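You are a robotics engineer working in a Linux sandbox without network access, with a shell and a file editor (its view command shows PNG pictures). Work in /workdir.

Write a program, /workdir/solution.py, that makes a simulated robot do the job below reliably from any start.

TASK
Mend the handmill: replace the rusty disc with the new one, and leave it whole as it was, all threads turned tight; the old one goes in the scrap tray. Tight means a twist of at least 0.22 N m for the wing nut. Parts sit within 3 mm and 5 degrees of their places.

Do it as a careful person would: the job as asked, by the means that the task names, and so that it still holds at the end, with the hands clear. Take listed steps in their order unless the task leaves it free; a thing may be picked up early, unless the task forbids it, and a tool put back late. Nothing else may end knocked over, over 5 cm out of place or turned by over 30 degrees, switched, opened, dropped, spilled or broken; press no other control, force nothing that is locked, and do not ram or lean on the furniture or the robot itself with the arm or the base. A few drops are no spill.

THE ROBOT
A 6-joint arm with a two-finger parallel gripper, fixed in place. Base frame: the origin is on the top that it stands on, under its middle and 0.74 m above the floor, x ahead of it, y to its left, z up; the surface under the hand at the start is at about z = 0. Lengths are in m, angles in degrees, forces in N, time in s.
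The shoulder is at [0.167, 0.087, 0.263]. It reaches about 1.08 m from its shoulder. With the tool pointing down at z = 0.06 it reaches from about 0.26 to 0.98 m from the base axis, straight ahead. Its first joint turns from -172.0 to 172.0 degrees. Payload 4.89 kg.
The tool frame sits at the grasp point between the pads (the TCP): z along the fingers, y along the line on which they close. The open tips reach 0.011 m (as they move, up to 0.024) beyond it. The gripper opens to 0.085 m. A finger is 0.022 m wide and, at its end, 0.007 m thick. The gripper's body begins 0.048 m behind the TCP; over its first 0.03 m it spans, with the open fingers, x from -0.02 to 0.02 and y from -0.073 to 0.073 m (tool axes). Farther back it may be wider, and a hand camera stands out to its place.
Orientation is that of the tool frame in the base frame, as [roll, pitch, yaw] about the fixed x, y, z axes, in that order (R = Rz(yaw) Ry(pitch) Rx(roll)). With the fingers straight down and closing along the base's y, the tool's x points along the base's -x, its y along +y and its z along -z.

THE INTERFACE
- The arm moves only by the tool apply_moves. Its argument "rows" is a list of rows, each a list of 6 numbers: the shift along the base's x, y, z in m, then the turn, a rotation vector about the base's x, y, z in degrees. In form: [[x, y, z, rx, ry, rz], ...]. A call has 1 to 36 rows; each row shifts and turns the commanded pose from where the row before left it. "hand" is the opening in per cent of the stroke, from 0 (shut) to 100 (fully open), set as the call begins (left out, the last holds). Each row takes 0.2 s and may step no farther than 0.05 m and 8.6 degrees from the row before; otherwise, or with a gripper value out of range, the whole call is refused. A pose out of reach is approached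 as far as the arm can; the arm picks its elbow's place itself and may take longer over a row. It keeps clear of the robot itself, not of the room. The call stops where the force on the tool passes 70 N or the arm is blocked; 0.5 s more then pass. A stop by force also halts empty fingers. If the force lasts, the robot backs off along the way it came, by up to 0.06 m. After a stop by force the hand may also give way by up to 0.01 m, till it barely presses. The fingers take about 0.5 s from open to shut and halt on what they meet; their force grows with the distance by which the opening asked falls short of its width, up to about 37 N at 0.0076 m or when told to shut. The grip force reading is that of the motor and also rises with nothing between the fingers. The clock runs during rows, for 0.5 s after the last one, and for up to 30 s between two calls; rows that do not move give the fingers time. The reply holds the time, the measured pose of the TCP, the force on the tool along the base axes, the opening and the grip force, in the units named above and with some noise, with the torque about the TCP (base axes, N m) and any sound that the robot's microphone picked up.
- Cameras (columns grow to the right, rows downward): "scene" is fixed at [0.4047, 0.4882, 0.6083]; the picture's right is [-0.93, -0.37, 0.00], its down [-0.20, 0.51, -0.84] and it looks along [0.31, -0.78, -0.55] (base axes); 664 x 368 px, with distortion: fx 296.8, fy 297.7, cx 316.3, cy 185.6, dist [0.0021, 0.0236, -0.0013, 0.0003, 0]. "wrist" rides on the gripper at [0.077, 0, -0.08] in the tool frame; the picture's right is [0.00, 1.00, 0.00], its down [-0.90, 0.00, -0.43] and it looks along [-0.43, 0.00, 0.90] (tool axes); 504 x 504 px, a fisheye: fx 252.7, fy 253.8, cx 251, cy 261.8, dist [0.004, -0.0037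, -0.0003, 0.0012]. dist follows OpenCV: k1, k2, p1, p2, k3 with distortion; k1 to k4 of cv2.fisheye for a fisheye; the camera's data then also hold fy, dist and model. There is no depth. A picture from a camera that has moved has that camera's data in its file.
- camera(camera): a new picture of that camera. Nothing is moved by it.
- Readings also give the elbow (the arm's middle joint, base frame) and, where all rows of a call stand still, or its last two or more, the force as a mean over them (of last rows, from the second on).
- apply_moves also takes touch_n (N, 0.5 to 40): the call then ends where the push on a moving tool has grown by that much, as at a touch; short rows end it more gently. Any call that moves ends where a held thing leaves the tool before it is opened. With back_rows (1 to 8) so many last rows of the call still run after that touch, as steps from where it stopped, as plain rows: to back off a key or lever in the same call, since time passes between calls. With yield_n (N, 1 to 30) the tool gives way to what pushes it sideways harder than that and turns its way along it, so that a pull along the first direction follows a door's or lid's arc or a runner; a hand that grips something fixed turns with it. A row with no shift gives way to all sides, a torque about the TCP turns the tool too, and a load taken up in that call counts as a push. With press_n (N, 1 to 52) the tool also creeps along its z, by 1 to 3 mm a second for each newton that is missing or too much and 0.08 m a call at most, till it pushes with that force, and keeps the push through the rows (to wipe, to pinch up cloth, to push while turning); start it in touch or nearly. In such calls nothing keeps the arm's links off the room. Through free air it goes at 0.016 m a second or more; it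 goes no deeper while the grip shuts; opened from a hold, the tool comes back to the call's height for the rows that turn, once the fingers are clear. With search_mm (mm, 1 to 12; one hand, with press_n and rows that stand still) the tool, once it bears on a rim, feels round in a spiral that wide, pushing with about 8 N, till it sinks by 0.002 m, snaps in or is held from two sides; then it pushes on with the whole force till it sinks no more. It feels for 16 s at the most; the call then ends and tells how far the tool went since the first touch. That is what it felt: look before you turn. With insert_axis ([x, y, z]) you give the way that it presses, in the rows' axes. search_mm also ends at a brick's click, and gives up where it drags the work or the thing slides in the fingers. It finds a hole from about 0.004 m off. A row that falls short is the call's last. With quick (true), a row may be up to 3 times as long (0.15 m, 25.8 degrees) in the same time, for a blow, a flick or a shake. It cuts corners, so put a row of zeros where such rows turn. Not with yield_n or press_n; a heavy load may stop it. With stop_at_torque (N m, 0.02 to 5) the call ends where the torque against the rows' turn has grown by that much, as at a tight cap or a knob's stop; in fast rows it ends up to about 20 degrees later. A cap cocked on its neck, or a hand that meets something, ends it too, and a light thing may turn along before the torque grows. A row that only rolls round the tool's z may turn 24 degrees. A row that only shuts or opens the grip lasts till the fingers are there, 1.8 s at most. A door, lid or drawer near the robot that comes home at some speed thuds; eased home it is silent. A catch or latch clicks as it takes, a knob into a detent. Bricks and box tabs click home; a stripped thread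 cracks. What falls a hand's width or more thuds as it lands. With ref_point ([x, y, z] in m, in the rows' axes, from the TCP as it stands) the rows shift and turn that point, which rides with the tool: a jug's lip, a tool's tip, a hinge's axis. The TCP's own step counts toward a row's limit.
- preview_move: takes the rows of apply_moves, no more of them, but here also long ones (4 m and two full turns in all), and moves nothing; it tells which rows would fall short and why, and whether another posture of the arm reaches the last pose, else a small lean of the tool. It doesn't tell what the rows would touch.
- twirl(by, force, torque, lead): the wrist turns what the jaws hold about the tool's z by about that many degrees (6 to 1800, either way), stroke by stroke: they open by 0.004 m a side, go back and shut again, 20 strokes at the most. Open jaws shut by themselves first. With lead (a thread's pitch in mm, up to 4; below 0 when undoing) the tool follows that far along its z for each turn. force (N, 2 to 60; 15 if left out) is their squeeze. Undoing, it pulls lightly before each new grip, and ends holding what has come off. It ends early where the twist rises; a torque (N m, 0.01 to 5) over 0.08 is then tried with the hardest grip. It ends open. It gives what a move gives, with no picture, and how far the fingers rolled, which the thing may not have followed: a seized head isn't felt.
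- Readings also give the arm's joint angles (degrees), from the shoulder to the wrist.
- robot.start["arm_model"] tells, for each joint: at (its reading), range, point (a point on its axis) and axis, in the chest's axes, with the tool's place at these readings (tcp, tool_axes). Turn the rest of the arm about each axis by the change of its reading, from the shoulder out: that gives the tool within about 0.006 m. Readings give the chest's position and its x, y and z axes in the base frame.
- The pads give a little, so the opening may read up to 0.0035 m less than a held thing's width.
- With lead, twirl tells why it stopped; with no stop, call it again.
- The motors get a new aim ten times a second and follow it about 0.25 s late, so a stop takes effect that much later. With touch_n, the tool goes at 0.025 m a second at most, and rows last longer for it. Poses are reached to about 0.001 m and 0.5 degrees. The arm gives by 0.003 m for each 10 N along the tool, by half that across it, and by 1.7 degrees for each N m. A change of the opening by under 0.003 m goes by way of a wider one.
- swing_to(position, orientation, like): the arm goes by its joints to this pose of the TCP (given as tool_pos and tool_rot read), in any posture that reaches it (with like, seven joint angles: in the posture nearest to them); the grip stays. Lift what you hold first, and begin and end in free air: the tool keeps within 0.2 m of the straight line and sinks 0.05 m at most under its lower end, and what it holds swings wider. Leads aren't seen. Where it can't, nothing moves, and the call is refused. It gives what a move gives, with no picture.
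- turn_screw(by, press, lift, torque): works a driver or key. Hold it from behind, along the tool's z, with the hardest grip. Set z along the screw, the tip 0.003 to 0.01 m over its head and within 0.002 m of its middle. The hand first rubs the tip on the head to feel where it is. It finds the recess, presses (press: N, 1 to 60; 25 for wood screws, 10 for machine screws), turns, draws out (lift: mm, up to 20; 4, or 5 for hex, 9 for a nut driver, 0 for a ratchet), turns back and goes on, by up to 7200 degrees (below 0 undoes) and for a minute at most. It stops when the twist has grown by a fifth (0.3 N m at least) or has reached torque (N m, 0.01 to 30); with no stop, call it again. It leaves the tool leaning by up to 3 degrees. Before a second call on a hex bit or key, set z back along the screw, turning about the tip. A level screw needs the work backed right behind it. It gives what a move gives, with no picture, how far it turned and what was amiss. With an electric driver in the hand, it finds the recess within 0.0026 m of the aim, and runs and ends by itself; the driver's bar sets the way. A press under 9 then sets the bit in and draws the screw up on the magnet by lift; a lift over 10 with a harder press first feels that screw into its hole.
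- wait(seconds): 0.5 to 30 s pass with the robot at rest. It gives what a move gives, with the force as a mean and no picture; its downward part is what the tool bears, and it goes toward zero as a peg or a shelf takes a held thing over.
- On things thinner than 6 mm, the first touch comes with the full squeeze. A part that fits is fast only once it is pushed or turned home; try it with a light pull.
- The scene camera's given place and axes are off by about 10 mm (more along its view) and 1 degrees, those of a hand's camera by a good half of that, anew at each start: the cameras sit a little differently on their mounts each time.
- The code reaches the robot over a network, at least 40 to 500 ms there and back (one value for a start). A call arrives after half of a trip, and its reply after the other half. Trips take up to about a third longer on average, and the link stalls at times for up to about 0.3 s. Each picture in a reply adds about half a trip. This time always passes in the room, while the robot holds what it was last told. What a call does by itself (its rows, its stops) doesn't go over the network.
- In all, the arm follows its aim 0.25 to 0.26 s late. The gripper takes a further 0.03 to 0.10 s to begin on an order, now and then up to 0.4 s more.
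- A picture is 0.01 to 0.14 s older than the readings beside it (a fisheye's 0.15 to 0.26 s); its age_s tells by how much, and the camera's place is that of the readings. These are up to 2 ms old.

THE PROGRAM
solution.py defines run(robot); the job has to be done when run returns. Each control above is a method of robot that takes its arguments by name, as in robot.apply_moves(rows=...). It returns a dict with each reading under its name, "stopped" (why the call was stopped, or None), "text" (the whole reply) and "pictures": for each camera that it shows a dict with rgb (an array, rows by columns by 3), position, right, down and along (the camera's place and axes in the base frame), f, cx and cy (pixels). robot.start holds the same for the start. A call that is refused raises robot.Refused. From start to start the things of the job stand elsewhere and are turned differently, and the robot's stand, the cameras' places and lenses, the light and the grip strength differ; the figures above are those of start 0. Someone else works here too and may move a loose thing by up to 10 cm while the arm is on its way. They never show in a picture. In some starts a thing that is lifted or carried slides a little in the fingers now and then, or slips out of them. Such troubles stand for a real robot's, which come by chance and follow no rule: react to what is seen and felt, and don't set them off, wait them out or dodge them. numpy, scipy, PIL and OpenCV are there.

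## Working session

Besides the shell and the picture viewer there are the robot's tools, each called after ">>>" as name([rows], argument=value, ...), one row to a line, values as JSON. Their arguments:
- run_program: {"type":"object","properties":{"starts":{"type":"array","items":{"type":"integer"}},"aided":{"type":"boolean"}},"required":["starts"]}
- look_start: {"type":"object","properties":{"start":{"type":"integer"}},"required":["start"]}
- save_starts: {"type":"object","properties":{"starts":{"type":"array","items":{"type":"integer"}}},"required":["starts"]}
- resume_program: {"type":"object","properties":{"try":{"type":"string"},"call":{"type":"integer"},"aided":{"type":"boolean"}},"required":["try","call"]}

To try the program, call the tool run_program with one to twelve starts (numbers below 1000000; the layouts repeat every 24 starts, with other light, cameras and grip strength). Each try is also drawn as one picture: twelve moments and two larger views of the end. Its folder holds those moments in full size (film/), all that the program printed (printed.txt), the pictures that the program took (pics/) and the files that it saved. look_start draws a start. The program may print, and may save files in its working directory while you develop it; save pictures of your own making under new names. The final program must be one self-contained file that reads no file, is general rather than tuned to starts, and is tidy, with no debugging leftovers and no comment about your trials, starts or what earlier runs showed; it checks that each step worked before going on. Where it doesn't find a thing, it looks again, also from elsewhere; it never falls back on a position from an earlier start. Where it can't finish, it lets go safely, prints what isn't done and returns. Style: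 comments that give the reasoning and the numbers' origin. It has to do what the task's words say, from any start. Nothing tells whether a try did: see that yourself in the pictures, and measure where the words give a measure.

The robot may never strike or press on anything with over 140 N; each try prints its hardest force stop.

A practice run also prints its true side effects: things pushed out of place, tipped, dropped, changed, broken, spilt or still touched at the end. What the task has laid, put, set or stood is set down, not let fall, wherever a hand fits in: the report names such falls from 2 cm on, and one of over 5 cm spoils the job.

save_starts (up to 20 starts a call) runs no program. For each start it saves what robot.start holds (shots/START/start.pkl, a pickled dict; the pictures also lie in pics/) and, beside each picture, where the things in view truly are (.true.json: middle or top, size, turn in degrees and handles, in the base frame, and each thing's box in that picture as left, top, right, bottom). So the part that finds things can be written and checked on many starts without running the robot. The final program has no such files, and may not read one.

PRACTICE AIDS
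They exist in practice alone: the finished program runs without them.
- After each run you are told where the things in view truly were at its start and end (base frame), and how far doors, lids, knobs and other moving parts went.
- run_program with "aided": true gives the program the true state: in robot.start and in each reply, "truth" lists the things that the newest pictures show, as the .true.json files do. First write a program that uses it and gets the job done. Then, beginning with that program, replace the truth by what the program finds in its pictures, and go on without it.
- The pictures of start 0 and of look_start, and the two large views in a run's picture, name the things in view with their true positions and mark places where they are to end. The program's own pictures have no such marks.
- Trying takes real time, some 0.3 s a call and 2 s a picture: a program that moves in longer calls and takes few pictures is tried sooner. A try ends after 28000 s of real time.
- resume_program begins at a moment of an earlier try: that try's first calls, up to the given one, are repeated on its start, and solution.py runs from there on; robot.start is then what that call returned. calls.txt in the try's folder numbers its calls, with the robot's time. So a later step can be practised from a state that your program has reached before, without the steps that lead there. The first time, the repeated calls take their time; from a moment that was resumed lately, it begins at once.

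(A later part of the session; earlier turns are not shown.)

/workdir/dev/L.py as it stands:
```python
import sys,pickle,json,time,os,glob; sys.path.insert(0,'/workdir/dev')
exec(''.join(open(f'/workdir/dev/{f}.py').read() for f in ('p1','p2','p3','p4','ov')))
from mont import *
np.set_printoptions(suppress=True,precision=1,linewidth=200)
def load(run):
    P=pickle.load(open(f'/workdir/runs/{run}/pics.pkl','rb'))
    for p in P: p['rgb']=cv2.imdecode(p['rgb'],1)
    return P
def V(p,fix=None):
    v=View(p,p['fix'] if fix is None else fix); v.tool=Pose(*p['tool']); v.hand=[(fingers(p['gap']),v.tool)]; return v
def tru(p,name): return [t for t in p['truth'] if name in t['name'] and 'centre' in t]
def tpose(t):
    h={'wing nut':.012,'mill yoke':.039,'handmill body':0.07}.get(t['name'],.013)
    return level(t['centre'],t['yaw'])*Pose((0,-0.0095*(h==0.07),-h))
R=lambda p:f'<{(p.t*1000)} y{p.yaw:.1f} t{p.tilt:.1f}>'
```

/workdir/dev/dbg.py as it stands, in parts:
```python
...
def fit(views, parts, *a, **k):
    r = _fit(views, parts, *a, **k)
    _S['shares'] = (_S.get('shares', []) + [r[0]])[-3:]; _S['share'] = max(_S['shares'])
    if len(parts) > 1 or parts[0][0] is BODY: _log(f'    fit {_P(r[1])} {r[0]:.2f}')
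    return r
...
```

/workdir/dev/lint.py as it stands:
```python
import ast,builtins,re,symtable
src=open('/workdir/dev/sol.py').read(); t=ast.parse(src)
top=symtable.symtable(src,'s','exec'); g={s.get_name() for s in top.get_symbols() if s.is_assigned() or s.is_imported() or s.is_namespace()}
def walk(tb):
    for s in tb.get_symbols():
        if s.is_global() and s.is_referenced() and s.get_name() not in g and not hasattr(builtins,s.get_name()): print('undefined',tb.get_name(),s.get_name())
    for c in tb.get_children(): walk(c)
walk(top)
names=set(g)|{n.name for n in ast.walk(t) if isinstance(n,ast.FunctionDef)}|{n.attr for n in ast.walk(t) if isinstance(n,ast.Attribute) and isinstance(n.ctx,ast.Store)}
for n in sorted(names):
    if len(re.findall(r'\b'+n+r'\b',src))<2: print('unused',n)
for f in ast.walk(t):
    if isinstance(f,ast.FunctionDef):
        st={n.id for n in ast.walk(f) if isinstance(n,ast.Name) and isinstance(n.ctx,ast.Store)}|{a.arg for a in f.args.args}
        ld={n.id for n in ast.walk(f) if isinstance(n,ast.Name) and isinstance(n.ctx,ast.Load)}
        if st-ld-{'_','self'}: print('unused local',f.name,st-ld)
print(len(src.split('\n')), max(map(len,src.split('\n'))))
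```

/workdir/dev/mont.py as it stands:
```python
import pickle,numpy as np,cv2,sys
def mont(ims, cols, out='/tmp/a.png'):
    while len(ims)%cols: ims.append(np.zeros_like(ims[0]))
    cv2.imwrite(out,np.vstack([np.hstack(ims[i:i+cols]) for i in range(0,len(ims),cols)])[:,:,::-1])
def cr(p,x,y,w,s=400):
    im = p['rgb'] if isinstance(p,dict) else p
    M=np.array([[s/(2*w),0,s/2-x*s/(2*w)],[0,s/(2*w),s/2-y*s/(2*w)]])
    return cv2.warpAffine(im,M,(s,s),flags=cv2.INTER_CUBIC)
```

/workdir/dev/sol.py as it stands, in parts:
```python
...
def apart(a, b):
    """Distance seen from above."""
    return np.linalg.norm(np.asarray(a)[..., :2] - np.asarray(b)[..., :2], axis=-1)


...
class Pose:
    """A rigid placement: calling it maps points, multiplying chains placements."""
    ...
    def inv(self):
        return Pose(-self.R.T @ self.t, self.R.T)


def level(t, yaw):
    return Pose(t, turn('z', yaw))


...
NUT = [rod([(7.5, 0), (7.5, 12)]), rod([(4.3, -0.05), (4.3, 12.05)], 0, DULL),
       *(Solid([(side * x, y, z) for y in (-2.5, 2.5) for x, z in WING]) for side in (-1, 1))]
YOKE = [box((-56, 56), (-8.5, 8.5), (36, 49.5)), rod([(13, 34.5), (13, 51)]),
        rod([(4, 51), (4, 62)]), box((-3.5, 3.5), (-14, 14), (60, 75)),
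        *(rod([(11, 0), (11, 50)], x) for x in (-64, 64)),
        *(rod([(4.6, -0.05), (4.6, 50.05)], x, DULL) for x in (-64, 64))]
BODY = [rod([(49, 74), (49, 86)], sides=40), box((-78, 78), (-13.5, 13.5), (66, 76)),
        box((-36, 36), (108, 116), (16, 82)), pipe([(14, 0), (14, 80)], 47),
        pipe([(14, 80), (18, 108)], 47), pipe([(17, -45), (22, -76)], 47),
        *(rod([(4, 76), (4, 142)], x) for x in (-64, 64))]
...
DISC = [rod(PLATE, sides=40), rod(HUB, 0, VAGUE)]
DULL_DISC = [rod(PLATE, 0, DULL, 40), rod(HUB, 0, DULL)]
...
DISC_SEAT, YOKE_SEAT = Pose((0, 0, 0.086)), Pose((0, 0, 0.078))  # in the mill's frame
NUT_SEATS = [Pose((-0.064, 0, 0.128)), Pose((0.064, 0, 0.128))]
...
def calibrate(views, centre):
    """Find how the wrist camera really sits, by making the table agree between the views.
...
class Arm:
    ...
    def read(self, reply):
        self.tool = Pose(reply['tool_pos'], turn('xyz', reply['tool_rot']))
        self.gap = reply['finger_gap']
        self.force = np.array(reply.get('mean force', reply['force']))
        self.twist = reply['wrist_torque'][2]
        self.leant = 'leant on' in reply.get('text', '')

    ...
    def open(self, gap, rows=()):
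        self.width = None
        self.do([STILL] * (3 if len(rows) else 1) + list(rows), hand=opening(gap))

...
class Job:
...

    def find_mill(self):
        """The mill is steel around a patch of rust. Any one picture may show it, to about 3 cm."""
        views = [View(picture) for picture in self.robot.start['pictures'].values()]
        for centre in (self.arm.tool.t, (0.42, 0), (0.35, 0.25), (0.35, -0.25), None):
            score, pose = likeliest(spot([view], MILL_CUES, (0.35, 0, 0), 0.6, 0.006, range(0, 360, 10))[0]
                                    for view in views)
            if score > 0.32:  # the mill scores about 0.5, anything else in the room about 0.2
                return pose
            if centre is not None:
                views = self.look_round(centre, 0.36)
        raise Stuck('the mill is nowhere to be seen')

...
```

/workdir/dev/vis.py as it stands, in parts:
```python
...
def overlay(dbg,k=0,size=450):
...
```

View /tmp/a.png

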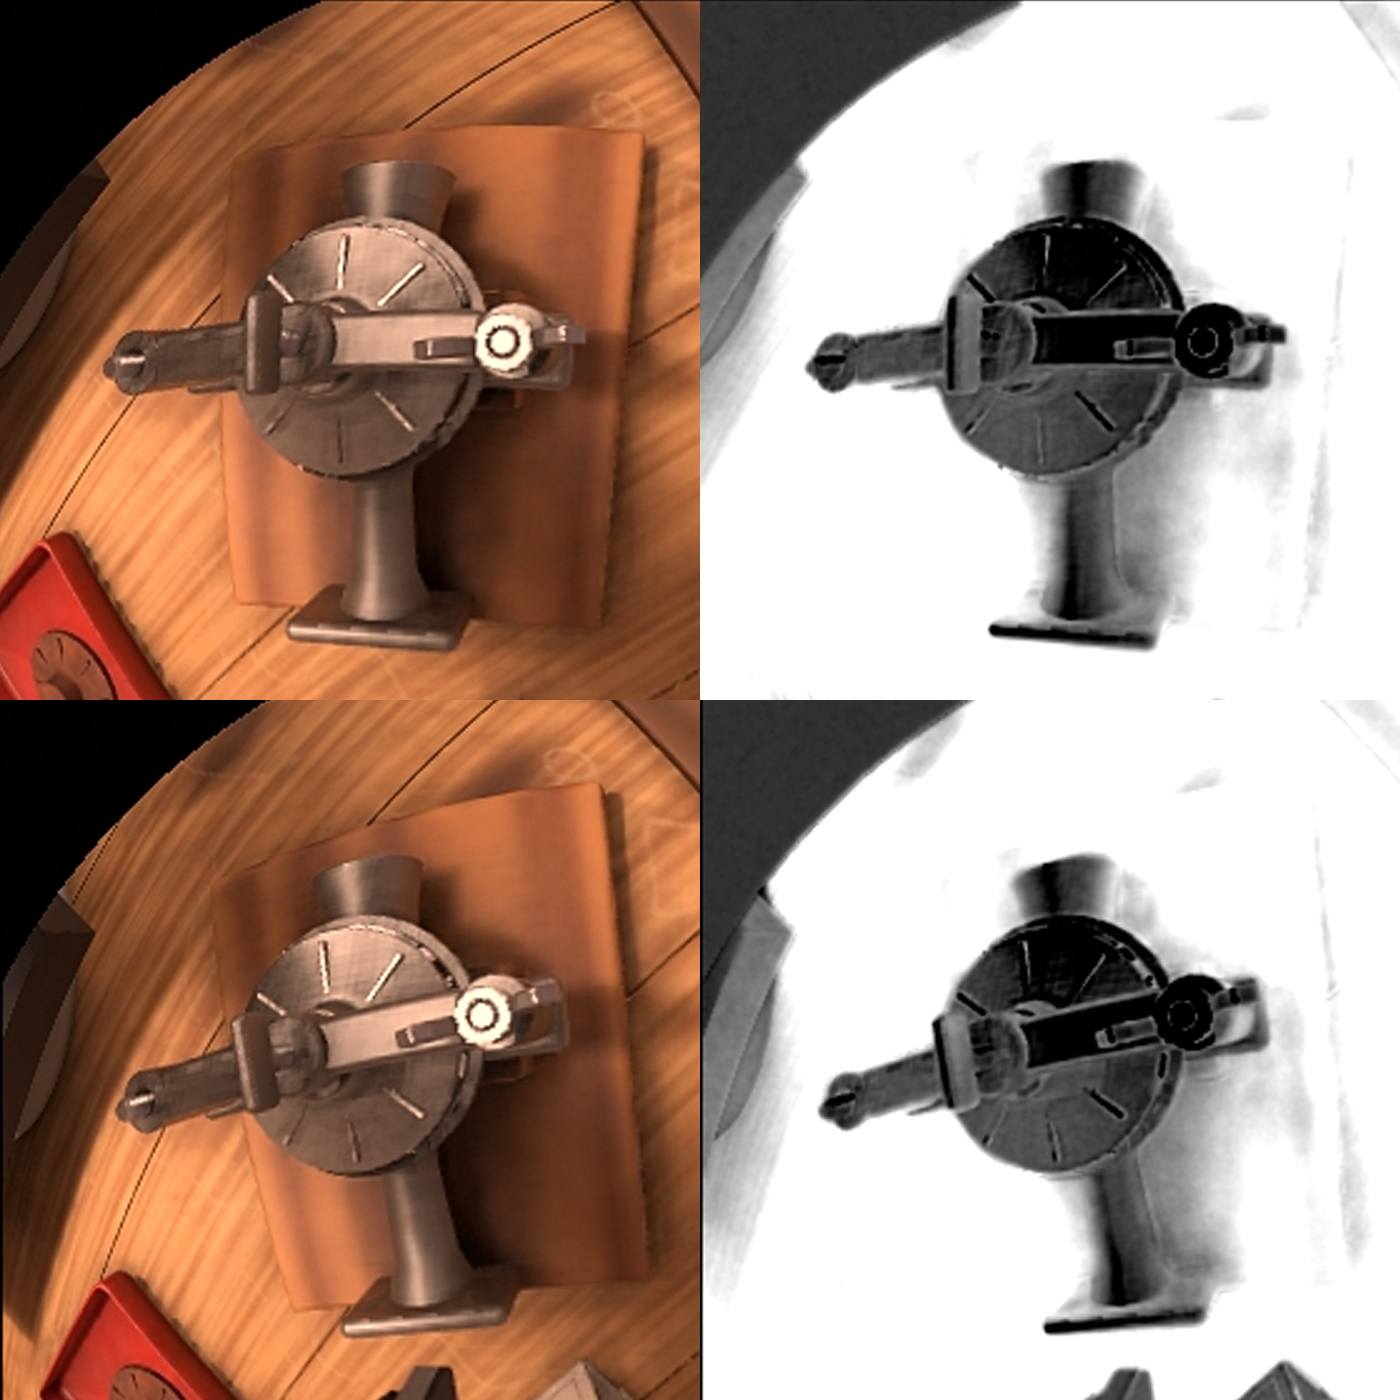

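```bash
cd /workdir/dev; cat > reg6.py <<'E'
exec(open('L.py').read())
from multiprocessing import Pool
np.set_printoptions(precision=2)
def Vs(p,s):
    if s: p=dict(p); p['rgb']=cv2.GaussianBlur(p['rgb'].astype('f4'),(0,0),s)
    return V(p)
def scene(p,m):
    parts=[(BODY,Pose())]
    for t in p['truth']:
        if 'centre' not in t or apart(t['centre'],m.t)>0.08 or t['centre'][2]<0.09: continue
        if t['name']=='mill yoke': parts.append((YOKE,YOKE_SEAT))
        if t['name']=='new disc': parts.append((DISC,DISC_SEAT))
        if t['name']=='rusty disc': parts.append((DULL_DISC,DISC_SEAT))
        if t['name']=='wing nut':
            q=m.inv()*tpose(t); parts.append((NUT,level((np.sign(q.t[0])*.064,0,.128),q.yaw)))
    return parts
def one(run):
    P=load(run); idx=[i for i,p in enumerate(P) if 'locate_mill' in p['tag']][::2]; out=f'{run} '
    for s in (0,0.8):
        E=[]
        for i in idx:
            m=tpose(tru(P[i],'body')[0]); vs=[Vs(P[i],s),Vs(P[i+1],s)]
            sh,q=fit(vs,scene(P[i],m),m*level((.001,-.001,0),.5),(5,5,0,0,0,3))
            E.append((sh,max(apart(q(x.t),m(x.t)) for x in NUT_SEATS)*1e3))
        E=np.array(E); out+=f'| s{s} share {E[:,0].min():.2f} {E[:,0].mean():.2f} err {E[:,1].mean():.1f} {E[:,1].max():.1f} '
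    return out
runs=[d.split('/')[-1] for d in sorted(glob.glob('/workdir/runs/047_*')+glob.glob('/workdir/runs/041_*')+glob.glob('/workdir/runs/036_*'))]
with Pool(2) as p:
    for r in p.imap(one,runs): print(r,flush=True)
E
OMP_NUM_THREADS=1 timeout 570 python3 reg6.py
```

```text
036_start1014 | s0 share 0.50 0.57 err 1.3 2.1 | s0.8 share 0.49 0.55 err 1.3 2.1 
036_start1020 | s0 share 0.54 0.63 err 0.8 1.4 | s0.8 share 0.51 0.60 err 0.9 1.3 
036_start1021 | s0 share 0.50 0.64 err 1.0 1.4 | s0.8 share 0.49 0.61 err 1.0 1.4 
036_start1022 | s0 share 0.47 0.59 err 0.9 1.4 | s0.8 share 0.43 0.56 err 1.0 1.5 
036_start1023 | s0 share 0.43 0.50 err 2.2 3.8 | s0.8 share 0.42 0.48 err 2.3 3.8 
036_start1025 | s0 share 0.49 0.59 err 0.8 1.3 | s0.8 share 0.48 0.57 err 0.8 1.3 
036_start1026 | s0 share 0.53 0.60 err 0.7 0.9 | s0.8 share 0.51 0.58 err 0.7 0.9 
036_start1027 | s0 share 0.50 0.62 err 1.0 1.6 | s0.8 share 0.49 0.60 err 1.0 1.6 
036_start1028 | s0 share 0.45 0.63 err 1.0 1.8 | s0.8 share 0.43 0.61 err 1.0 1.8 
036_start1032 | s0 share 0.49 0.56 err 1.2 1.4 | s0.8 share 0.46 0.54 err 1.2 1.5 
036_start1037 | s0 share 0.52 0.67 err 1.3 2.5 | s0.8 share 0.49 0.64 err 1.3 2.5 
036_start1038 | s0 share 0.48 0.56 err 1.5 2.7 | s0.8 share 0.45 0.53 err 1.5 2.7 
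041_start1009 | s0 share 0.54 0.66 err 0.7 1.3 | s0.8 share 0.51 0.64 err 0.7 1.4 
041_start1038 | s0 share 0.45 0.55 err 2.1 3.2 | s0.8 share 0.44 0.53 err 2.1 3.3 
041_start1070 | s0 share 0.42 0.53 err 1.0 1.2 | s0.8 share 0.40 0.51 err 0.9 1.2 
041_start134 | s0 share 0.51 0.65 err 1.1 1.5 | s0.8 share 0.48 0.63 err 1.1 1.5 
047_start26 | s0 share 0.49 0.62 err 0.8 1.1 | s0.8 share 0.46 0.61 err 0.8 1.1 
047_start4014 | s0 share 0.43 0.50 err 2.2 3.5 | s0.8 share 0.39 0.46 err 2.1 3.4 
047_start5011 | s0 share 0.50 0.62 err 1.3 1.7 | s0.8 share 0.47 0.60 err 1.3 1.6 
047_start5016 | s0 share 0.47 0.60 err 1.1 1.8 | s0.8 share 0.45 0.58 err 1.1 1.9 
047_start5023 | s0 share 0.50 0.64 err 0.7 1.2 | s0.8 share 0.48 0.61 err 0.7 1.3 
047_start5024 | s0 share 0.53 0.62 err 0.7 1.3 | s0.8 share 0.51 0.60 err 0.7 1.3 
047_start5042 | s0 share 0.52 0.63 err 0.8 1.3 | s0.8 share 0.49 0.61 err 0.9 1.3 
047_start5067 | s0 share 0.49 0.64 err 1.1 1.6 | s0.8 share 0.46 0.62 err 1.1 1.7 
```

```bash
cd /workdir/dev; cat > /tmp/a.py <<'E'
src=open('reg6.py').read(); exec(src[:src.index('def one')])
ims=[]
for run in ('036_start1023','041_start1038','047_start4014'):
    P=load(run); idx=[i for i,p in enumerate(P) if 'locate_mill' in p['tag']][::2]; E=[]
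    for i in idx:
        m=tpose(tru(P[i],'body')[0]); vs=[V(P[i]),V(P[i+1])]
        sh,q=fit(vs,scene(P[i],m),m,(5,5,0,0,0,3)); d=m.inv()*q
        E.append((max(apart(q(x.t),m(x.t)) for x in NUT_SEATS)*1e3,i)); print(run,i,len(scene(P[i],m)),f'{sh:.2f}',d.t[:2]*1e3,f'{d.yaw:.1f}')
    i=max(E)[1]; m=tpose(tru(P[i],'body')[0])
    ims+=[overlay(V(P[k]),scene(P[i],m),m,size=560) for k in (i,i+1)]
mont(ims,2)
E
python3 /tmp/a.py
```

```text
036_start1023 9 5 0.54 [-0.31 -0.45] 0.1
036_start1023 11 5 0.56 [-0.47 -0.3 ] 0.1
036_start1023 16 4 0.47 [-0.25 -1.73] 0.3
036_start1023 21 3 0.43 [-0.63 -1.29] -0.3
036_start1023 24 2 0.52 [-1.27 -0.9 ] -0.1
036_start1023 30 1 0.51 [-3.49 -1.32] -0.2
036_start1023 35 2 0.54 [-3.17 -1.3 ] -0.1
036_start1023 39 2 0.53 [-3.23 -1.39] -0.1
036_start1023 45 2 0.54 [-2.66 -0.78] -0.2
036_start1023 50 3 0.48 [-2.21 -0.37] -0.2
036_start1023 55 4 0.46 [-2.21 -0.39] -0.3
036_start1023 60 5 0.45 [-1.9  -0.21] -0.1
041_start1038 9 5 0.62 [-0.45  0.38] 0.4
041_start1038 11 5 0.62 [-0.99  0.22] 0.2
041_start1038 13 5 0.63 [-1.13  0.23] 0.2
041_start1038 18 4 0.55 [-0.05 -1.75] -0.3
041_start1038 23 3 0.56 [ 0.06 -0.89] -0.3
041_start1038 26 2 0.50 [-1.36  0.17] 0.1
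041_start1038 32 1 0.47 [-2.52 -0.7 ] -0.1
041_start1038 37 2 0.55 [-2.85 -0.68] -0.0
041_start1038 39 2 0.56 [-2.42 -0.51] -0.1
041_start1038 44 3 0.45 [-2.65 -0.66] -0.2
041_start1038 49 4 0.53 [-3.22  0.33] -0.1
041_start1038 54 5 0.58 [-2.94  0.26] -0.1
041_start1038 56 5 0.48 [-2.16 -0.77] -0.1
047_start4014 9 5 0.56 [ 0.58 -0.67] -0.0
047_start4014 11 5 0.49 [ 1.48 -1.12] -0.2
047_start4014 13 5 0.47 [-0.13 -0.9 ] -0.5
047_start4014 15 5 0.46 [-0.21 -0.95] -0.6
047_start4014 20 4 0.49 [ 0.08 -0.16] -0.4
047_start4014 25 3 0.50 [-0.32 -1.22] -0.2
047_start4014 28 2 0.52 [-0.06 -1.67] -0.4
047_start4014 34 1 0.51 [-2.33  0.27] 0.9
047_start4014 39 2 0.57 [-2.17  0.38] 0.8
047_start4014 41 2 0.57 [-2.17  0.59] 0.9
047_start4014 46 3 0.44 [-1.97 -1.  ] -0.1
047_start4014 50 3 0.45 [-1.75 -1.42] -0.0
047_start4014 59 3 0.43 [-1.22 -1.75] -0.2
047_start4014 64 3 0.44 [-1.88 -1.  ] 0.0
047_start4014 69 3 0.54 [-2.52  0.16] 1.5
047_start4014 74 4 0.53 [-3.05  0.15] 1.4
047_start4014 80 4 0.43 [-1.98 -1.03] 0.5
047_start4014 85 5 0.54 [-3.17 -0.38] 0.8
047_start4014 87 5 0.52 [-2.43  0.07] 0.1
```

View /tmp/a.png

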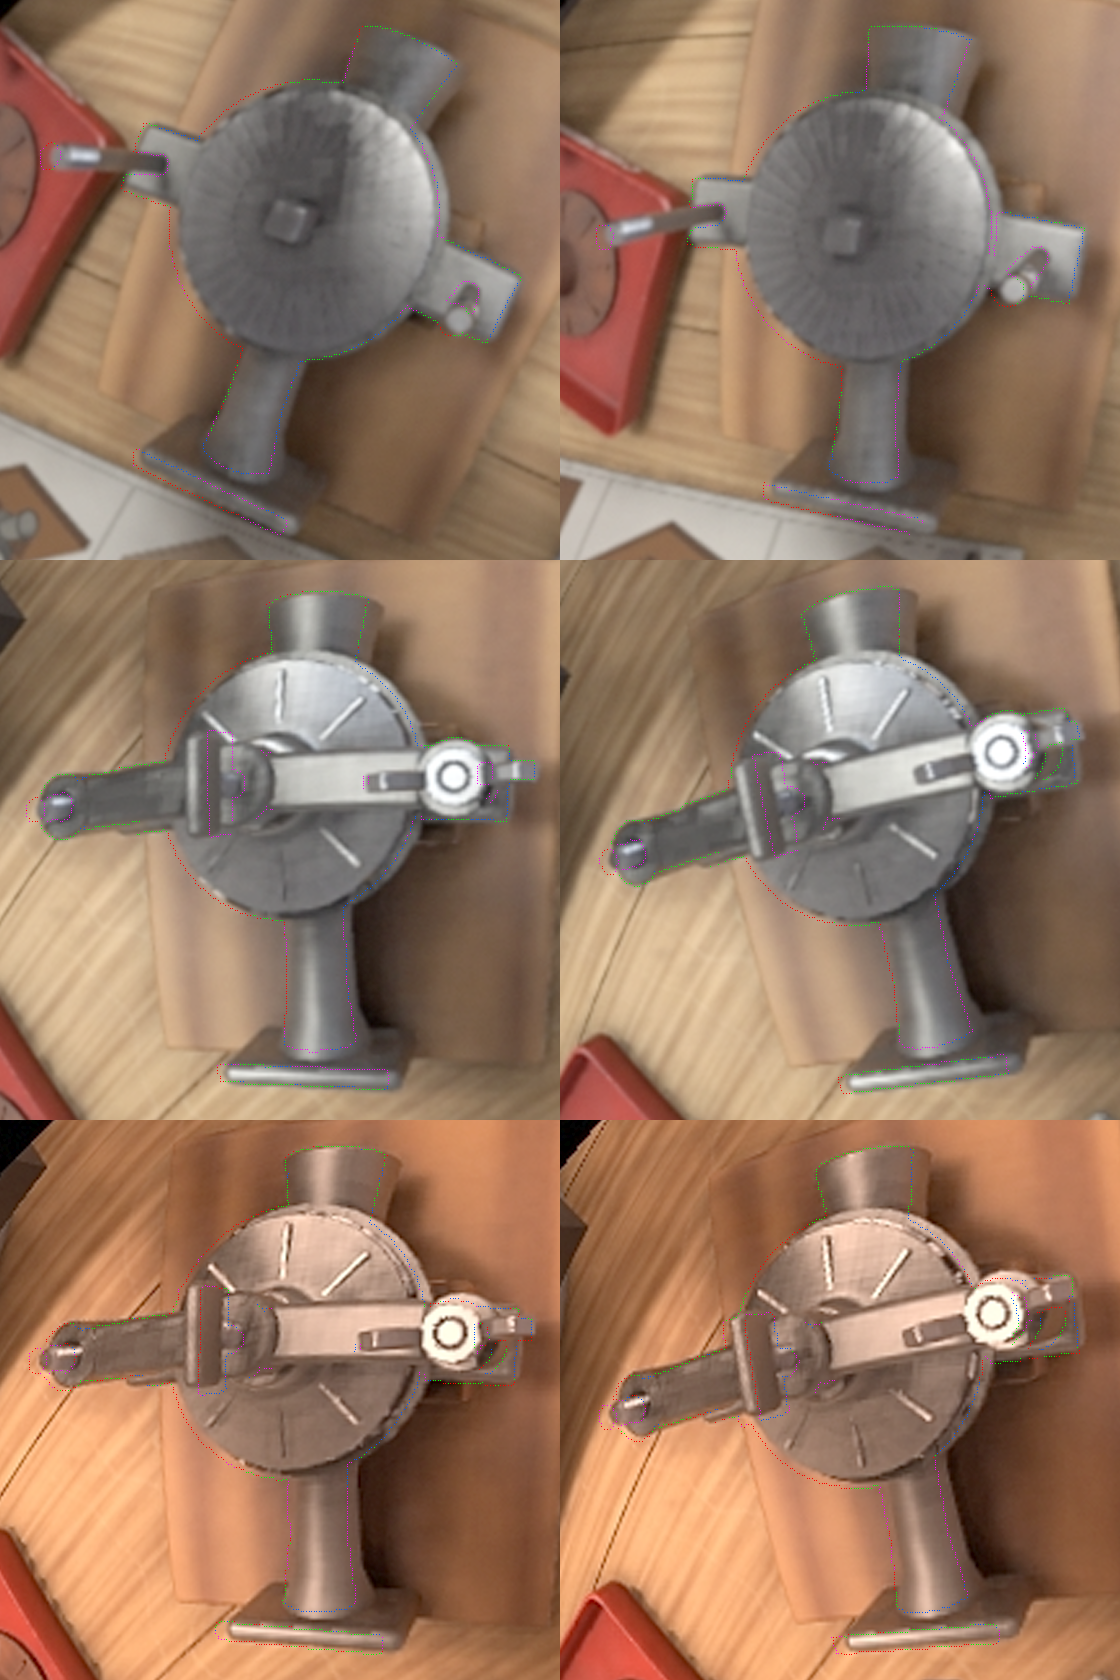

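```bash
cd /workdir/dev; cat > reg7.py <<'E'
src=open('reg6.py').read(); exec(src[:src.index('def one')])
def ev(P,idx,fix,pz):
    E=[]
    for i in idx:
        m=tpose(tru(P[i],'body')[0]); vs=[V(P[i],fix),V(P[i+1],fix)]
        sh,q=fit(vs,scene(P[i],m),m*level((.001,-.001,0),.5),(5,5,pz,0,0,3))
        E.append((sh,max(apart(q(x.t),m(x.t)) for x in NUT_SEATS)*1e3,q.t[2]*1e3))
    E=np.array(E); return f'| {E[:,0].mean():.2f} err {E[:,1].mean():.1f} {E[:,1].max():.1f} '+(f'z {E[:,2].mean():4.1f}±{E[:,2].std():.1f} ' if pz else '')
def one(run):
    P=load(run); idx=[i for i,p in enumerate(P) if 'locate_mill' in p['tag']][::2]; fix=P[-1]['fix']
    S=[p for p in P[:20] if 'survey' in p['tag'] and 'find_mill' not in p['tag']]
    T=np.array([p['tool'][0] for p in S]); out=f'{run:14} span {np.ptp(T[:,0])*1e3:3.0f} {np.ptp(T[:,1])*1e3:3.0f} '
    m=tpose(tru(P[idx[0]],'body')[0])
    f2,_=calibrate([V(p,np.zeros(6)) for p in S+P[idx[0]:idx[0]+2]],m.t)
    idx=idx[1::2]
    return out+ev(P,idx,fix,0)+ev(P,idx,fix,4)+'|'+ev(P,idx,f2,0)+ev(P,idx,f2,4)
runs=[d.split('/')[-1] for d in sorted(glob.glob('/workdir/runs/047_*')+glob.glob('/workdir/runs/041_*')+glob.glob('/workdir/runs/036_*'))]
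with Pool(2) as p:
    for r in p.imap(one,runs): print(r,flush=True)
E
OMP_NUM_THREADS=1 timeout 575 python3 reg7.py
```

```text
036_start1014  span  64 125 | 0.57 err 1.2 1.5 | 0.58 err 1.2 1.7 z  0.7±0.2 || 0.57 err 1.2 1.5 | 0.58 err 1.1 1.7 z  0.7±0.3 
036_start1020  span   9 258 | 0.60 err 0.8 1.4 | 0.63 err 0.8 1.3 z -1.0±0.7 || 0.60 err 0.8 1.3 | 0.63 err 0.8 1.3 z -1.1±0.7 
036_start1021  span 121 200 | 0.62 err 1.0 1.4 | 0.66 err 0.9 1.4 z -1.4±0.5 || 0.61 err 1.0 1.4 | 0.66 err 0.9 1.4 z -1.5±0.5 
036_start1022  span  32 154 | 0.57 err 1.0 1.4 | 0.63 err 1.1 1.4 z -2.0±0.3 || 0.58 err 1.0 1.5 | 0.63 err 1.0 1.5 z -1.8±0.3 
036_start1023  span 136 346 | 0.49 err 2.3 3.8 | 0.53 err 1.9 2.8 z -1.7±0.5 || 0.49 err 2.3 3.7 | 0.53 err 1.8 2.8 z -1.8±0.5 
036_start1025  span 276  20 | 0.59 err 0.8 0.9 | 0.60 err 0.8 0.9 z -0.3±0.6 || 0.59 err 0.8 0.9 | 0.60 err 0.8 0.9 z -0.0±0.5 
036_start1026  span 308  60 | 0.59 err 0.6 0.7 | 0.60 err 0.6 0.7 z -0.4±0.3 || 0.58 err 0.5 0.7 | 0.59 err 0.5 0.7 z -0.4±0.3 
036_start1027  span 204  17 | 0.63 err 0.9 1.5 | 0.64 err 0.9 1.5 z -0.3±1.0 || 0.63 err 0.9 1.2 | 0.64 err 0.9 1.3 z -0.3±0.9 
036_start1028  span 215  68 | 0.64 err 1.1 1.3 | 0.64 err 1.1 1.4 z -0.5±0.6 || 0.64 err 1.0 1.1 | 0.64 err 1.0 1.3 z -0.5±0.6 
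036_start1032  span 100 158 | 0.55 err 1.1 1.3 | 0.57 err 1.1 1.4 z -0.5±1.1 || 0.55 err 1.0 1.2 | 0.57 err 0.9 1.4 z -0.7±1.1 
036_start1037  span  96 211 | 0.69 err 1.3 1.7 | 0.69 err 1.4 1.8 z  0.4±0.6 || 0.69 err 1.4 1.7 | 0.69 err 1.4 1.7 z  0.2±0.6 
036_start1038  span  54 129 | 0.54 err 1.5 2.7 | 0.55 err 1.4 2.6 z -0.3±0.5 || 0.54 err 1.4 2.7 | 0.55 err 1.4 2.4 z -0.6±0.5 
041_start1009  span  38 364 | 0.67 err 0.6 1.0 | 0.68 err 0.5 1.0 z -0.9±0.5 || 0.67 err 0.7 0.9 | 0.68 err 0.6 0.9 z -0.9±0.5 
041_start1038  span  54 129 | 0.54 err 2.2 3.0 | 0.55 err 2.1 3.0 z -0.1±0.5 || 0.54 err 2.2 3.1 | 0.55 err 2.2 3.0 z -0.2±0.5 
041_start1070  span  23 154 | 0.52 err 0.9 1.1 | 0.57 err 0.9 1.0 z -1.5±0.4 || 0.51 err 0.9 1.1 | 0.57 err 0.9 1.0 z -1.7±0.4 
041_start134   span  32 153 | 0.65 err 1.1 1.4 | 0.65 err 1.1 1.4 z -0.1±0.2 || 0.65 err 1.1 1.3 | 0.65 err 1.0 1.3 z -0.4±0.2 
047_start26    span 256 107 | 0.61 err 0.8 1.1 | 0.64 err 0.8 1.1 z -1.3±0.1 || 0.61 err 0.8 1.1 | 0.65 err 0.8 1.1 z -1.3±0.1 
047_start4014  span  27  89 | 0.50 err 2.5 3.5 | 0.54 err 2.2 2.9 z -2.6±0.7 || 0.51 err 2.3 3.1 | 0.54 err 2.1 2.9 z -1.7±0.7 
047_start5011  span 192  10 | 0.63 err 1.3 1.5 | 0.66 err 1.4 1.7 z -1.2±0.6 || 0.64 err 1.2 1.5 | 0.67 err 1.2 1.6 z -1.1±0.6 
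047_start5016  span  94  88 | 0.61 err 1.0 1.7 | 0.63 err 0.9 1.6 z -0.2±0.9 || 0.62 err 1.1 1.8 | 0.63 err 1.0 1.7 z  0.0±0.9 
047_start5023  span 145 145 | 0.64 err 0.7 1.0 | 0.67 err 0.6 0.9 z -0.9±0.4 || 0.64 err 0.7 1.0 | 0.67 err 0.6 0.9 z -0.9±0.4 
047_start5024  span 146 151 | 0.62 err 0.7 1.3 | 0.62 err 0.7 1.3 z -0.3±0.6 || 0.62 err 0.7 1.2 | 0.62 err 0.7 1.2 z -0.2±0.6 
047_start5042  span 216 116 | 0.63 err 0.9 1.3 | 0.67 err 0.8 1.2 z -1.5±0.4 || 0.63 err 0.8 1.2 | 0.67 err 0.7 1.1 z -1.5±0.4 
047_start5067  span 146 244 | 0.64 err 1.1 1.6 | 0.66 err 1.1 1.6 z -1.0±0.8 || 0.65 err 1.1 1.7 | 0.66 err 1.0 1.7 z -0.9±0.8 
```

```bash
cd /workdir/dev; cat > /tmp/a.py <<'E'
src=open('reg6.py').read(); exec(src[:src.index('def one')])
np.set_printoptions(precision=1,sign=' ',floatmode='fixed')
for run in ('036_start1023','041_start1038','036_start1014'):
    P=load(run); idx=[i for i,p in enumerate(P) if 'locate_mill' in p['tag']]
    print(run,P[-1]['fix']*1e3)
    for i in idx:
        m=tpose(tru(P[i],'body')[0]); v=V(P[i])
        sh,q=fit([v],scene(P[i],m),m,(5,5,0,0,0,3)); d=(q.t-m.t)*1e3
        print(i,len(scene(P[i],m)),f'{sh:.2f} toolyaw {v.tool.yaw:5.0f} tool',v.tool.t*1e3,'mill in tool',v.tool.inv()(m.t)[:2]*1e3,'world',d[:2],'tool',(d@v.tool.R)[:2],f'age {P[i]["age_s"]:.2f}')
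E
python3 /tmp/a.py
```

```text
036_start1023 [-0.5  2.2  8.2 12.7  4.8  0.4]
9 5 0.55 toolyaw   162 tool [436.6 -33.3 221.7] mill in tool [ 75.6 -69.5] world [-0.2  0.7] tool [ 0.4  0.6] age 0.22
10 5 0.55 toolyaw   147 tool [437.2 -33.8 221.2] mill in tool [ 56.8 -86.1] world [ 0.1  0.5] tool [ 0.1  0.5] age 0.21
11 5 0.56 toolyaw   162 tool [437.7 -34.9 219.6] mill in tool [ 76.6 -68.4] world [ 0.1  0.6] tool [ 0.1  0.6] age 0.20
12 5 0.55 toolyaw   147 tool [437.0 -34.0 219.8] mill in tool [ 56.3 -85.9] world [ 0.1  0.5] tool [ 0.1  0.5] age 0.20
16 4 0.47 toolyaw  -100 tool [439.3 -34.1 221.1] mill in tool [ 57.7  88.6] world [-0.9  1.5] tool [-1.3  1.2] age 0.21
17 4 0.47 toolyaw   -95 tool [437.8 -34.1 219.9] mill in tool [ 49.2  92.0] world [-1.2  1.3] tool [-1.2  1.3] age 0.23
21 3 0.42 toolyaw  -101 tool [436.3 -33.8 221.2] mill in tool [ 59.4  87.2] world [-0.2  1.2] tool [-1.2  0.4] age 0.20
22 3 0.45 toolyaw   -95 tool [436.4 -33.8 220.1] mill in tool [ 50.9  92.5] world [-0.7  1.5] tool [-1.4  0.9] age 0.22
24 2 0.55 toolyaw   161 tool [436.7 -34.1 219.2] mill in tool [ 78.4 -71.2] world [ 0.3  1.7] tool [ 0.3  1.7] age 0.22
25 2 0.50 toolyaw   147 tool [436.8 -33.9 220.1] mill in tool [ 58.3 -88.3] world [ 0.2  1.3] tool [ 0.6  1.2] age 0.20
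30 1 0.57 toolyaw   162 tool [436.6 -34.2 220.5] mill in tool [ 78.7 -71.1] world [ 1.2  3.1] tool [-0.1  3.3] age 0.20
31 1 0.49 toolyaw   147 tool [436.8 -34.1 219.8] mill in tool [ 57.9 -87.0] world [ 1.9  3.8] tool [ 0.5  4.2] age 0.20
35 2 0.59 toolyaw   161 tool [435.9 -34.7 220.0] mill in tool [ 78.1 -69.7] world [ 1.2  3.2] tool [-0.1  3.4] age 0.20
36 2 0.50 toolyaw   147 tool [436.7 -34.2 219.8] mill in tool [ 59.0 -87.2] world [ 1.5  3.2] tool [ 0.5  3.5] age 0.20
39 2 0.56 toolyaw   162 tool [436.5 -31.7 218.7] mill in tool [ 78.8 -71.2] world [ 1.0  3.3] tool [ 0.1  3.4] age 0.22
40 2 0.49 toolyaw   147 tool [437.1 -34.4 219.1] mill in tool [ 59.1 -87.3] world [ 1.6  3.2] tool [ 0.4  3.6] age 0.21
45 2 0.59 toolyaw   162 tool [436.9 -34.2 220.1] mill in tool [ 79.4 -68.1] world [ 1.1  2.4] tool [-0.3  2.7] age 0.20
46 2 0.49 toolyaw   147 tool [437.0 -34.2 220.0] mill in tool [ 59.7 -86.0] world [ 1.6  2.4] tool [-0.0  2.9] age 0.23
50 3 0.49 toolyaw   161 tool [436.1 -32.7 219.3] mill in tool [ 79.3 -69.7] world [ 1.4  2.1] tool [-0.7  2.5] age 0.20
51 3 0.43 toolyaw   147 tool [436.3 -34.1 219.2] mill in tool [ 60.9 -85.4] world [ 1.1  1.5] tool [-0.1  1.8] age 0.21
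55 4 0.53 toolyaw   162 tool [437.0 -33.6 221.8] mill in tool [ 78.0 -70.4] world [ 1.4  2.2] tool [-0.6  2.5] age 0.22
56 4 0.42 toolyaw   147 tool [437.0 -33.5 220.0] mill in tool [ 59.1 -87.6] world [ 1.0  1.2] tool [-0.1  1.6] age 0.19
60 5 0.50 toolyaw   162 tool [437.6 -33.1 220.6] mill in tool [ 78.5 -69.9] world [ 1.5  2.1] tool [-0.7  2.4] age 0.21
61 5 0.45 toolyaw   147 tool [437.1 -33.9 220.4] mill in tool [ 58.4 -86.4] world [ 1.1  1.1] tool [-0.3  1.5] age 0.21
041_start1038 [ -1.8   6.0 -14.4  -0.8 -10.0   4.0]
9 5 0.61 toolyaw   145 tool [ 427.6  189.4  221.7] mill in tool [ 91.5 -92.7] world [ 0.5  0.1] tool [-0.4  0.4] age 0.24
10 5 0.63 toolyaw   134 tool [ 427.6  189.4  219.7] mill in tool [  72.9 -108.2] world [ 0.6  0.2] tool [-0.3  0.5] age 0.23
11 5 0.63 toolyaw   144 tool [ 429.5  188.2  219.4] mill in tool [ 89.9 -81.4] world [ 0.7  0.7] tool [-0.2  1.0] age 0.22
12 5 0.62 toolyaw   134 tool [ 428.3  187.4  219.3] mill in tool [ 73.8 -95.1] world [ 0.8  0.5] tool [-0.2  0.9] age 0.24
13 5 0.62 toolyaw   144 tool [ 428.4  188.8  220.0] mill in tool [ 88.7 -81.7] world [ 0.8  0.8] tool [-0.2  1.1] age 0.23
14 5 0.63 toolyaw   134 tool [ 428.4  188.8  219.9] mill in tool [ 72.2 -96.7] world [ 0.9  0.6] tool [-0.2  1.0] age 0.25
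18 4 0.62 toolyaw   -36 tool [ 323.0  319.6  219.7] mill in tool [  74.2  124.9] world [-1.0  1.0] tool [-1.4 -0.2] age 0.23
19 4 0.53 toolyaw   -47 tool [ 353.8  294.4  219.4] mill in tool [  57.7  114.1] world [-1.7  1.2] tool [-2.0  0.4] age 0.24
23 3 0.51 toolyaw   -46 tool [ 348.6  300.2  221.9] mill in tool [  62.4  116.9] world [-0.6  0.7] tool [-0.9 -0.1] age 0.23
24 3 0.64 toolyaw   -37 tool [ 322.8  317.7  220.0] mill in tool [  73.7  123.8] world [-0.9  0.3] tool [-0.9  0.3] age 0.22
26 2 0.47 toolyaw   -37 tool [ 321.6  320.5  220.6] mill in tool [  75.2  125.9] world [ 0.4  0.2] tool [ 0.2 -0.4] age 0.24
27 2 0.50 toolyaw   -46 tool [ 347.1  299.4  219.6] mill in tool [  62.5  115.4] world [ 1.0  1.0] tool [-0.0 -1.4] age 0.25
32 1 0.49 toolyaw   -47 tool [ 353.6  292.6  219.9] mill in tool [  54.3  113.3] world [ 1.5  2.0] tool [-0.5 -2.4] age 0.23
33 1 0.51 toolyaw   -37 tool [ 323.0  319.3  220.0] mill in tool [  74.1  124.7] world [ 1.0  2.8] tool [-0.9 -2.9] age 0.24
37 2 0.57 toolyaw   -46 tool [ 349.8  299.8  221.1] mill in tool [  61.5  115.7] world [ 1.9  2.7] tool [-0.6 -3.2] age 0.25
38 2 0.58 toolyaw   -37 tool [ 323.7  319.1  219.5] mill in tool [  72.5  124.4] world [ 0.8  2.7] tool [-1.0 -2.6] age 0.23
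39 2 0.60 toolyaw   -37 tool [ 323.8  319.1  219.5] mill in tool [  72.8  124.5] world [ 1.0  2.4] tool [-0.7 -2.5] age 0.25
40 2 0.57 toolyaw   -46 tool [ 348.8  298.8  220.7] mill in tool [  61.1  114.9] world [ 1.3  2.0] tool [-0.5 -2.3] age 0.24
44 3 0.46 toolyaw   -46 tool [ 348.0  298.7  220.7] mill in tool [  60.9  115.4] world [ 1.8  2.8] tool [-0.8 -3.2] age 0.23
45 3 0.51 toolyaw   -37 tool [ 323.4  318.0  220.7] mill in tool [  72.8  124.9] world [ 0.9  2.5] tool [-0.8 -2.5] age 0.22
49 4 0.53 toolyaw   144 tool [ 427.9  189.3  219.0] mill in tool [ 89.0 -81.4] world [ 2.3  2.3] tool [-0.6  3.2] age 0.24
50 4 0.54 toolyaw   134 tool [ 427.7  189.2  220.1] mill in tool [ 73.4 -97.2] world [ 2.1  2.2] tool [ 0.1  3.1] age 0.25
54 5 0.59 toolyaw   144 tool [ 427.4  187.5  220.5] mill in tool [ 89.4 -81.4] world [ 2.0  2.0] tool [-0.5  2.8] age 0.22
55 5 0.56 toolyaw   134 tool [ 428.9  188.7  220.1] mill in tool [ 73.3 -98.1] world [ 2.1  2.2] tool [ 0.2  3.1] age 0.23
56 5 0.46 toolyaw   -47 tool [ 347.8  299.3  219.6] mill in tool [  62.1  124.5] world [ 0.5  2.0] tool [-1.2 -1.7] age 0.25
57 5 0.49 toolyaw   -37 tool [ 322.6  319.3  220.7] mill in tool [  71.0  134.5] world [ 0.7  2.3] tool [-0.9 -2.3] age 0.22
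036_start1014 [ 2.6  3.9  8.8 12.4  6.8 -6.4]
9 5 0.62 toolyaw   -45 tool [ 333.1  310.1  218.3] mill in tool [  75.7  125.5] world [-0.5 -0.8] tool [ 0.2  0.9] age 0.20
10 5 0.61 toolyaw   -38 tool [ 328.2  314.4  218.6] mill in tool [  67.8  133.6] world [-0.9 -0.9] tool [-0.2  1.3] age 0.19
11 5 0.55 toolyaw   -47 tool [ 352.4  293.7  220.7] mill in tool [  59.6  109.9] world [-0.9  0.2] tool [-0.7  0.5] age 0.18
12 5 0.64 toolyaw   -39 tool [ 332.9  310.1  219.9] mill in tool [  67.7  118.3] world [-1.2 -0.5] tool [-0.6  1.2] age 0.17
13 5 0.65 toolyaw   -39 tool [ 332.9  310.0  219.9] mill in tool [  67.6  118.3] world [-1.1 -0.6] tool [-0.5  1.1] age 0.19
14 5 0.59 toolyaw   -47 tool [ 352.4  295.8  219.7] mill in tool [  61.7  111.5] world [-1.1 -0.1] tool [-0.6  0.9] age 0.17
18 4 0.62 toolyaw   -39 tool [ 333.7  310.2  219.0] mill in tool [  67.3  119.0] world [-1.2 -0.4] tool [-0.7  1.0] age 0.20
19 4 0.59 toolyaw   -47 tool [ 355.6  294.7  220.4] mill in tool [  59.1  112.9] world [-1.2  0.0] tool [-0.8  0.9] age 0.17
23 3 0.56 toolyaw   -48 tool [ 351.7  297.8  219.1] mill in tool [  61.8  112.6] world [-0.8 -0.3] tool [-0.3  0.7] age 0.19
24 3 0.58 toolyaw   -39 tool [ 332.5  311.5  218.0] mill in tool [  67.9  121.1] world [-1.0 -0.5] tool [-0.5  1.0] age 0.19
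26 2 0.56 toolyaw   -39 tool [ 333.8  311.0  219.0] mill in tool [  66.2  120.1] world [-1.2 -1.0] tool [-0.3  1.5] age 0.18
27 2 0.55 toolyaw   -48 tool [ 353.9  294.9  218.9] mill in tool [  59.0  112.7] world [-0.8 -0.5] tool [-0.2  0.9] age 0.17
32 1 0.58 toolyaw   -48 tool [ 352.5  293.6  221.2] mill in tool [  59.9  110.3] world [ 1.2  1.6] tool [-0.4 -2.0] age 0.18
33 1 0.56 toolyaw   -39 tool [ 332.7  310.2  220.3] mill in tool [  66.8  118.3] world [ 1.0  2.0] tool [-0.5 -2.2] age 0.19
37 2 0.58 toolyaw   -47 tool [ 351.9  293.7  218.5] mill in tool [  58.7  110.2] world [ 1.0  1.3] tool [-0.2 -1.7] age 0.19
38 2 0.65 toolyaw   -38 tool [ 332.0  310.1  220.6] mill in tool [  67.2  118.6] world [ 0.7  1.4] tool [-0.3 -1.5] age 0.18
42 3 0.50 toolyaw   -47 tool [ 353.0  295.6  220.8] mill in tool [  58.5  113.5] world [ 0.7  1.5] tool [-0.6 -1.5] age 0.18
43 3 0.52 toolyaw   -38 tool [ 332.7  310.3  219.9] mill in tool [  65.2  120.6] world [ 0.5  1.1] tool [-0.3 -1.2] age 0.19
47 4 0.47 toolyaw   -48 tool [ 352.1  294.5  220.7] mill in tool [  60.1  111.2] world [ 0.2  1.1] tool [-0.6 -0.9] age 0.20
48 4 0.55 toolyaw   -39 tool [ 332.4  309.3  221.4] mill in tool [  66.8  117.8] world [-0.2  1.0] tool [-0.8 -0.6] age 0.17
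52 5 0.51 toolyaw   -47 tool [ 353.3  294.6  219.3] mill in tool [  57.8  113.1] world [ 0.2  0.9] tool [-0.5 -0.8] age 0.17
53 5 0.59 toolyaw   -38 tool [ 332.3  309.4  220.1] mill in tool [  65.5  119.1] world [ 0.3  1.0] tool [-0.4 -0.9] age 0.19
54 5 0.55 toolyaw   -44 tool [ 331.1  309.4  219.7] mill in tool [  76.5  123.0] world [-0.3  1.2] tool [-1.0 -0.6] age 0.18
55 5 0.58 toolyaw   -39 tool [ 332.7  308.9  219.5] mill in tool [  63.6  130.2] world [-0.1  1.0] tool [-0.7 -0.7] age 0.19
```

```bash
cd /workdir/dev; ls; cat mk.sh; sh mk.sh final; python3 lint.py; wc -l ../solution.py; diff ../solution.py final_042.py
```

```text
L.py
bak
bak2
base.py
cal.py
cam.py
dbg.py
dbg_plain.py
drops.sh
final_037.py
final_038.py
final_042.py
fixes.pkl
lint.py
mk.sh
mont.py
o.png
ov.py
p003.pkl
p005.pkl
p008.pkl
p009.pkl
p010.pkl
p1.py
p1_042.py
p1_old.py
p2.py
p3.py
p3_old.py
p4.py
p4_old.py
raw.py
reg1.py
reg2.py
reg3.py
reg4.py
reg5.py
reg6.py
reg7.py
res.py
res.sh
s1.pkl
s2.pkl
s3.pkl
s4.pkl
s5.pkl
s6.pkl
s7.pkl
s8.pkl
slice.py
sol.py
sub.py
sum.py
t1.py
t2.py
t3.py
t4.py
t5.py
t6.py
t7.py
t8.py
tune.py
vis.py
cd /workdir/dev; cat p1.py p2.py p3.py p4.py > sol.py
if [ "$1" = final ]; then cp sol.py ../solution.py; else cat sol.py dbg.py > ../solution.py; fi
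python3 -m pyflakes sol.py 2>/dev/null; python3 -c "import ast;ast.parse(open('/workdir/solution.py').read())"
unused __call__
unused __mul__
unused run
1442 109
1441 ../solution.py
179,200d178
< def hues(rgb):
<     """How warm and how ruddy colours are.
< 
<     In white light the first is near 0.1 on steel, 0.63 on the table and over 0.45 on other wood and
<     rust. The second is about -0.04 on the table, 0.03 on the board, 0.1 on rust and 0.4 on the tray.
<     """
<     r, g, b = np.moveaxis(np.log(rgb + 4), -1, 0)  # the 4 keeps the grain from colouring what is dark
<     return r - b, (r + b) / 2 - g
< 
< 
< def balanced(rgb):
<     """A picture without its colour cast, which the table gives away: it is the yellowest big thing."""
<     lit = rgb[::3, ::3].reshape(-1, 3)
<     warm, ruddy = hues(lit[lit[:, 1] > 0.3 * np.percentile(lit[:, 1], 90)])
<     yellow = warm / 2 - ruddy
<     wood = yellow >= np.percentile(yellow, 88)
<     for _ in range(3):
<         wood = (abs(warm - np.median(warm[wood])) < 0.18) & (abs(ruddy - np.median(ruddy[wood])) < 0.05)
<     cast, tinge = np.median(warm[wood]) - 0.63, np.percentile(ruddy[wood], 30) + 0.045
<     return rgb * np.exp([-cast / 2, tinge, cast / 2]).astype('f4')
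< 
< 
212,213c190
<         rgb = balanced(cv2.GaussianBlur(picture['rgb'].astype('f4'), (0, 0), 0.6))
<         r, g, b = np.moveaxis(rgb + 4, 2, 0)
---
>         r, g, b = np.moveaxis(cv2.GaussianBlur(picture['rgb'].astype('f4'), (0, 0), 0.6) + 4, 2, 0)
216c193,200
<         self.warm, self.ruddy = hues(rgb)
---
>         # log(R/B) is near 0.1 on steel and over 0.45 on wood and rust; log(R/G) less half of
>         # that is about -0.04 on the table, 0.03 on the board, 0.1 on rust and 0.4 on the tray.
>         self.warm = np.log(r / b)
>         self.ruddy = np.log(r / g) - self.warm / 2
>         wood = (self.warm > 0.4) & (self.ruddy < 0.02)
>         if wood.sum() > 5000:  # the table gives away the camera's colour cast
>             self.ruddy -= np.percentile(self.ruddy[wood], 30) + 0.045
>             self.warm -= np.clip(np.median(self.warm[wood]) - 0.63, -0.15, 0.1)
```

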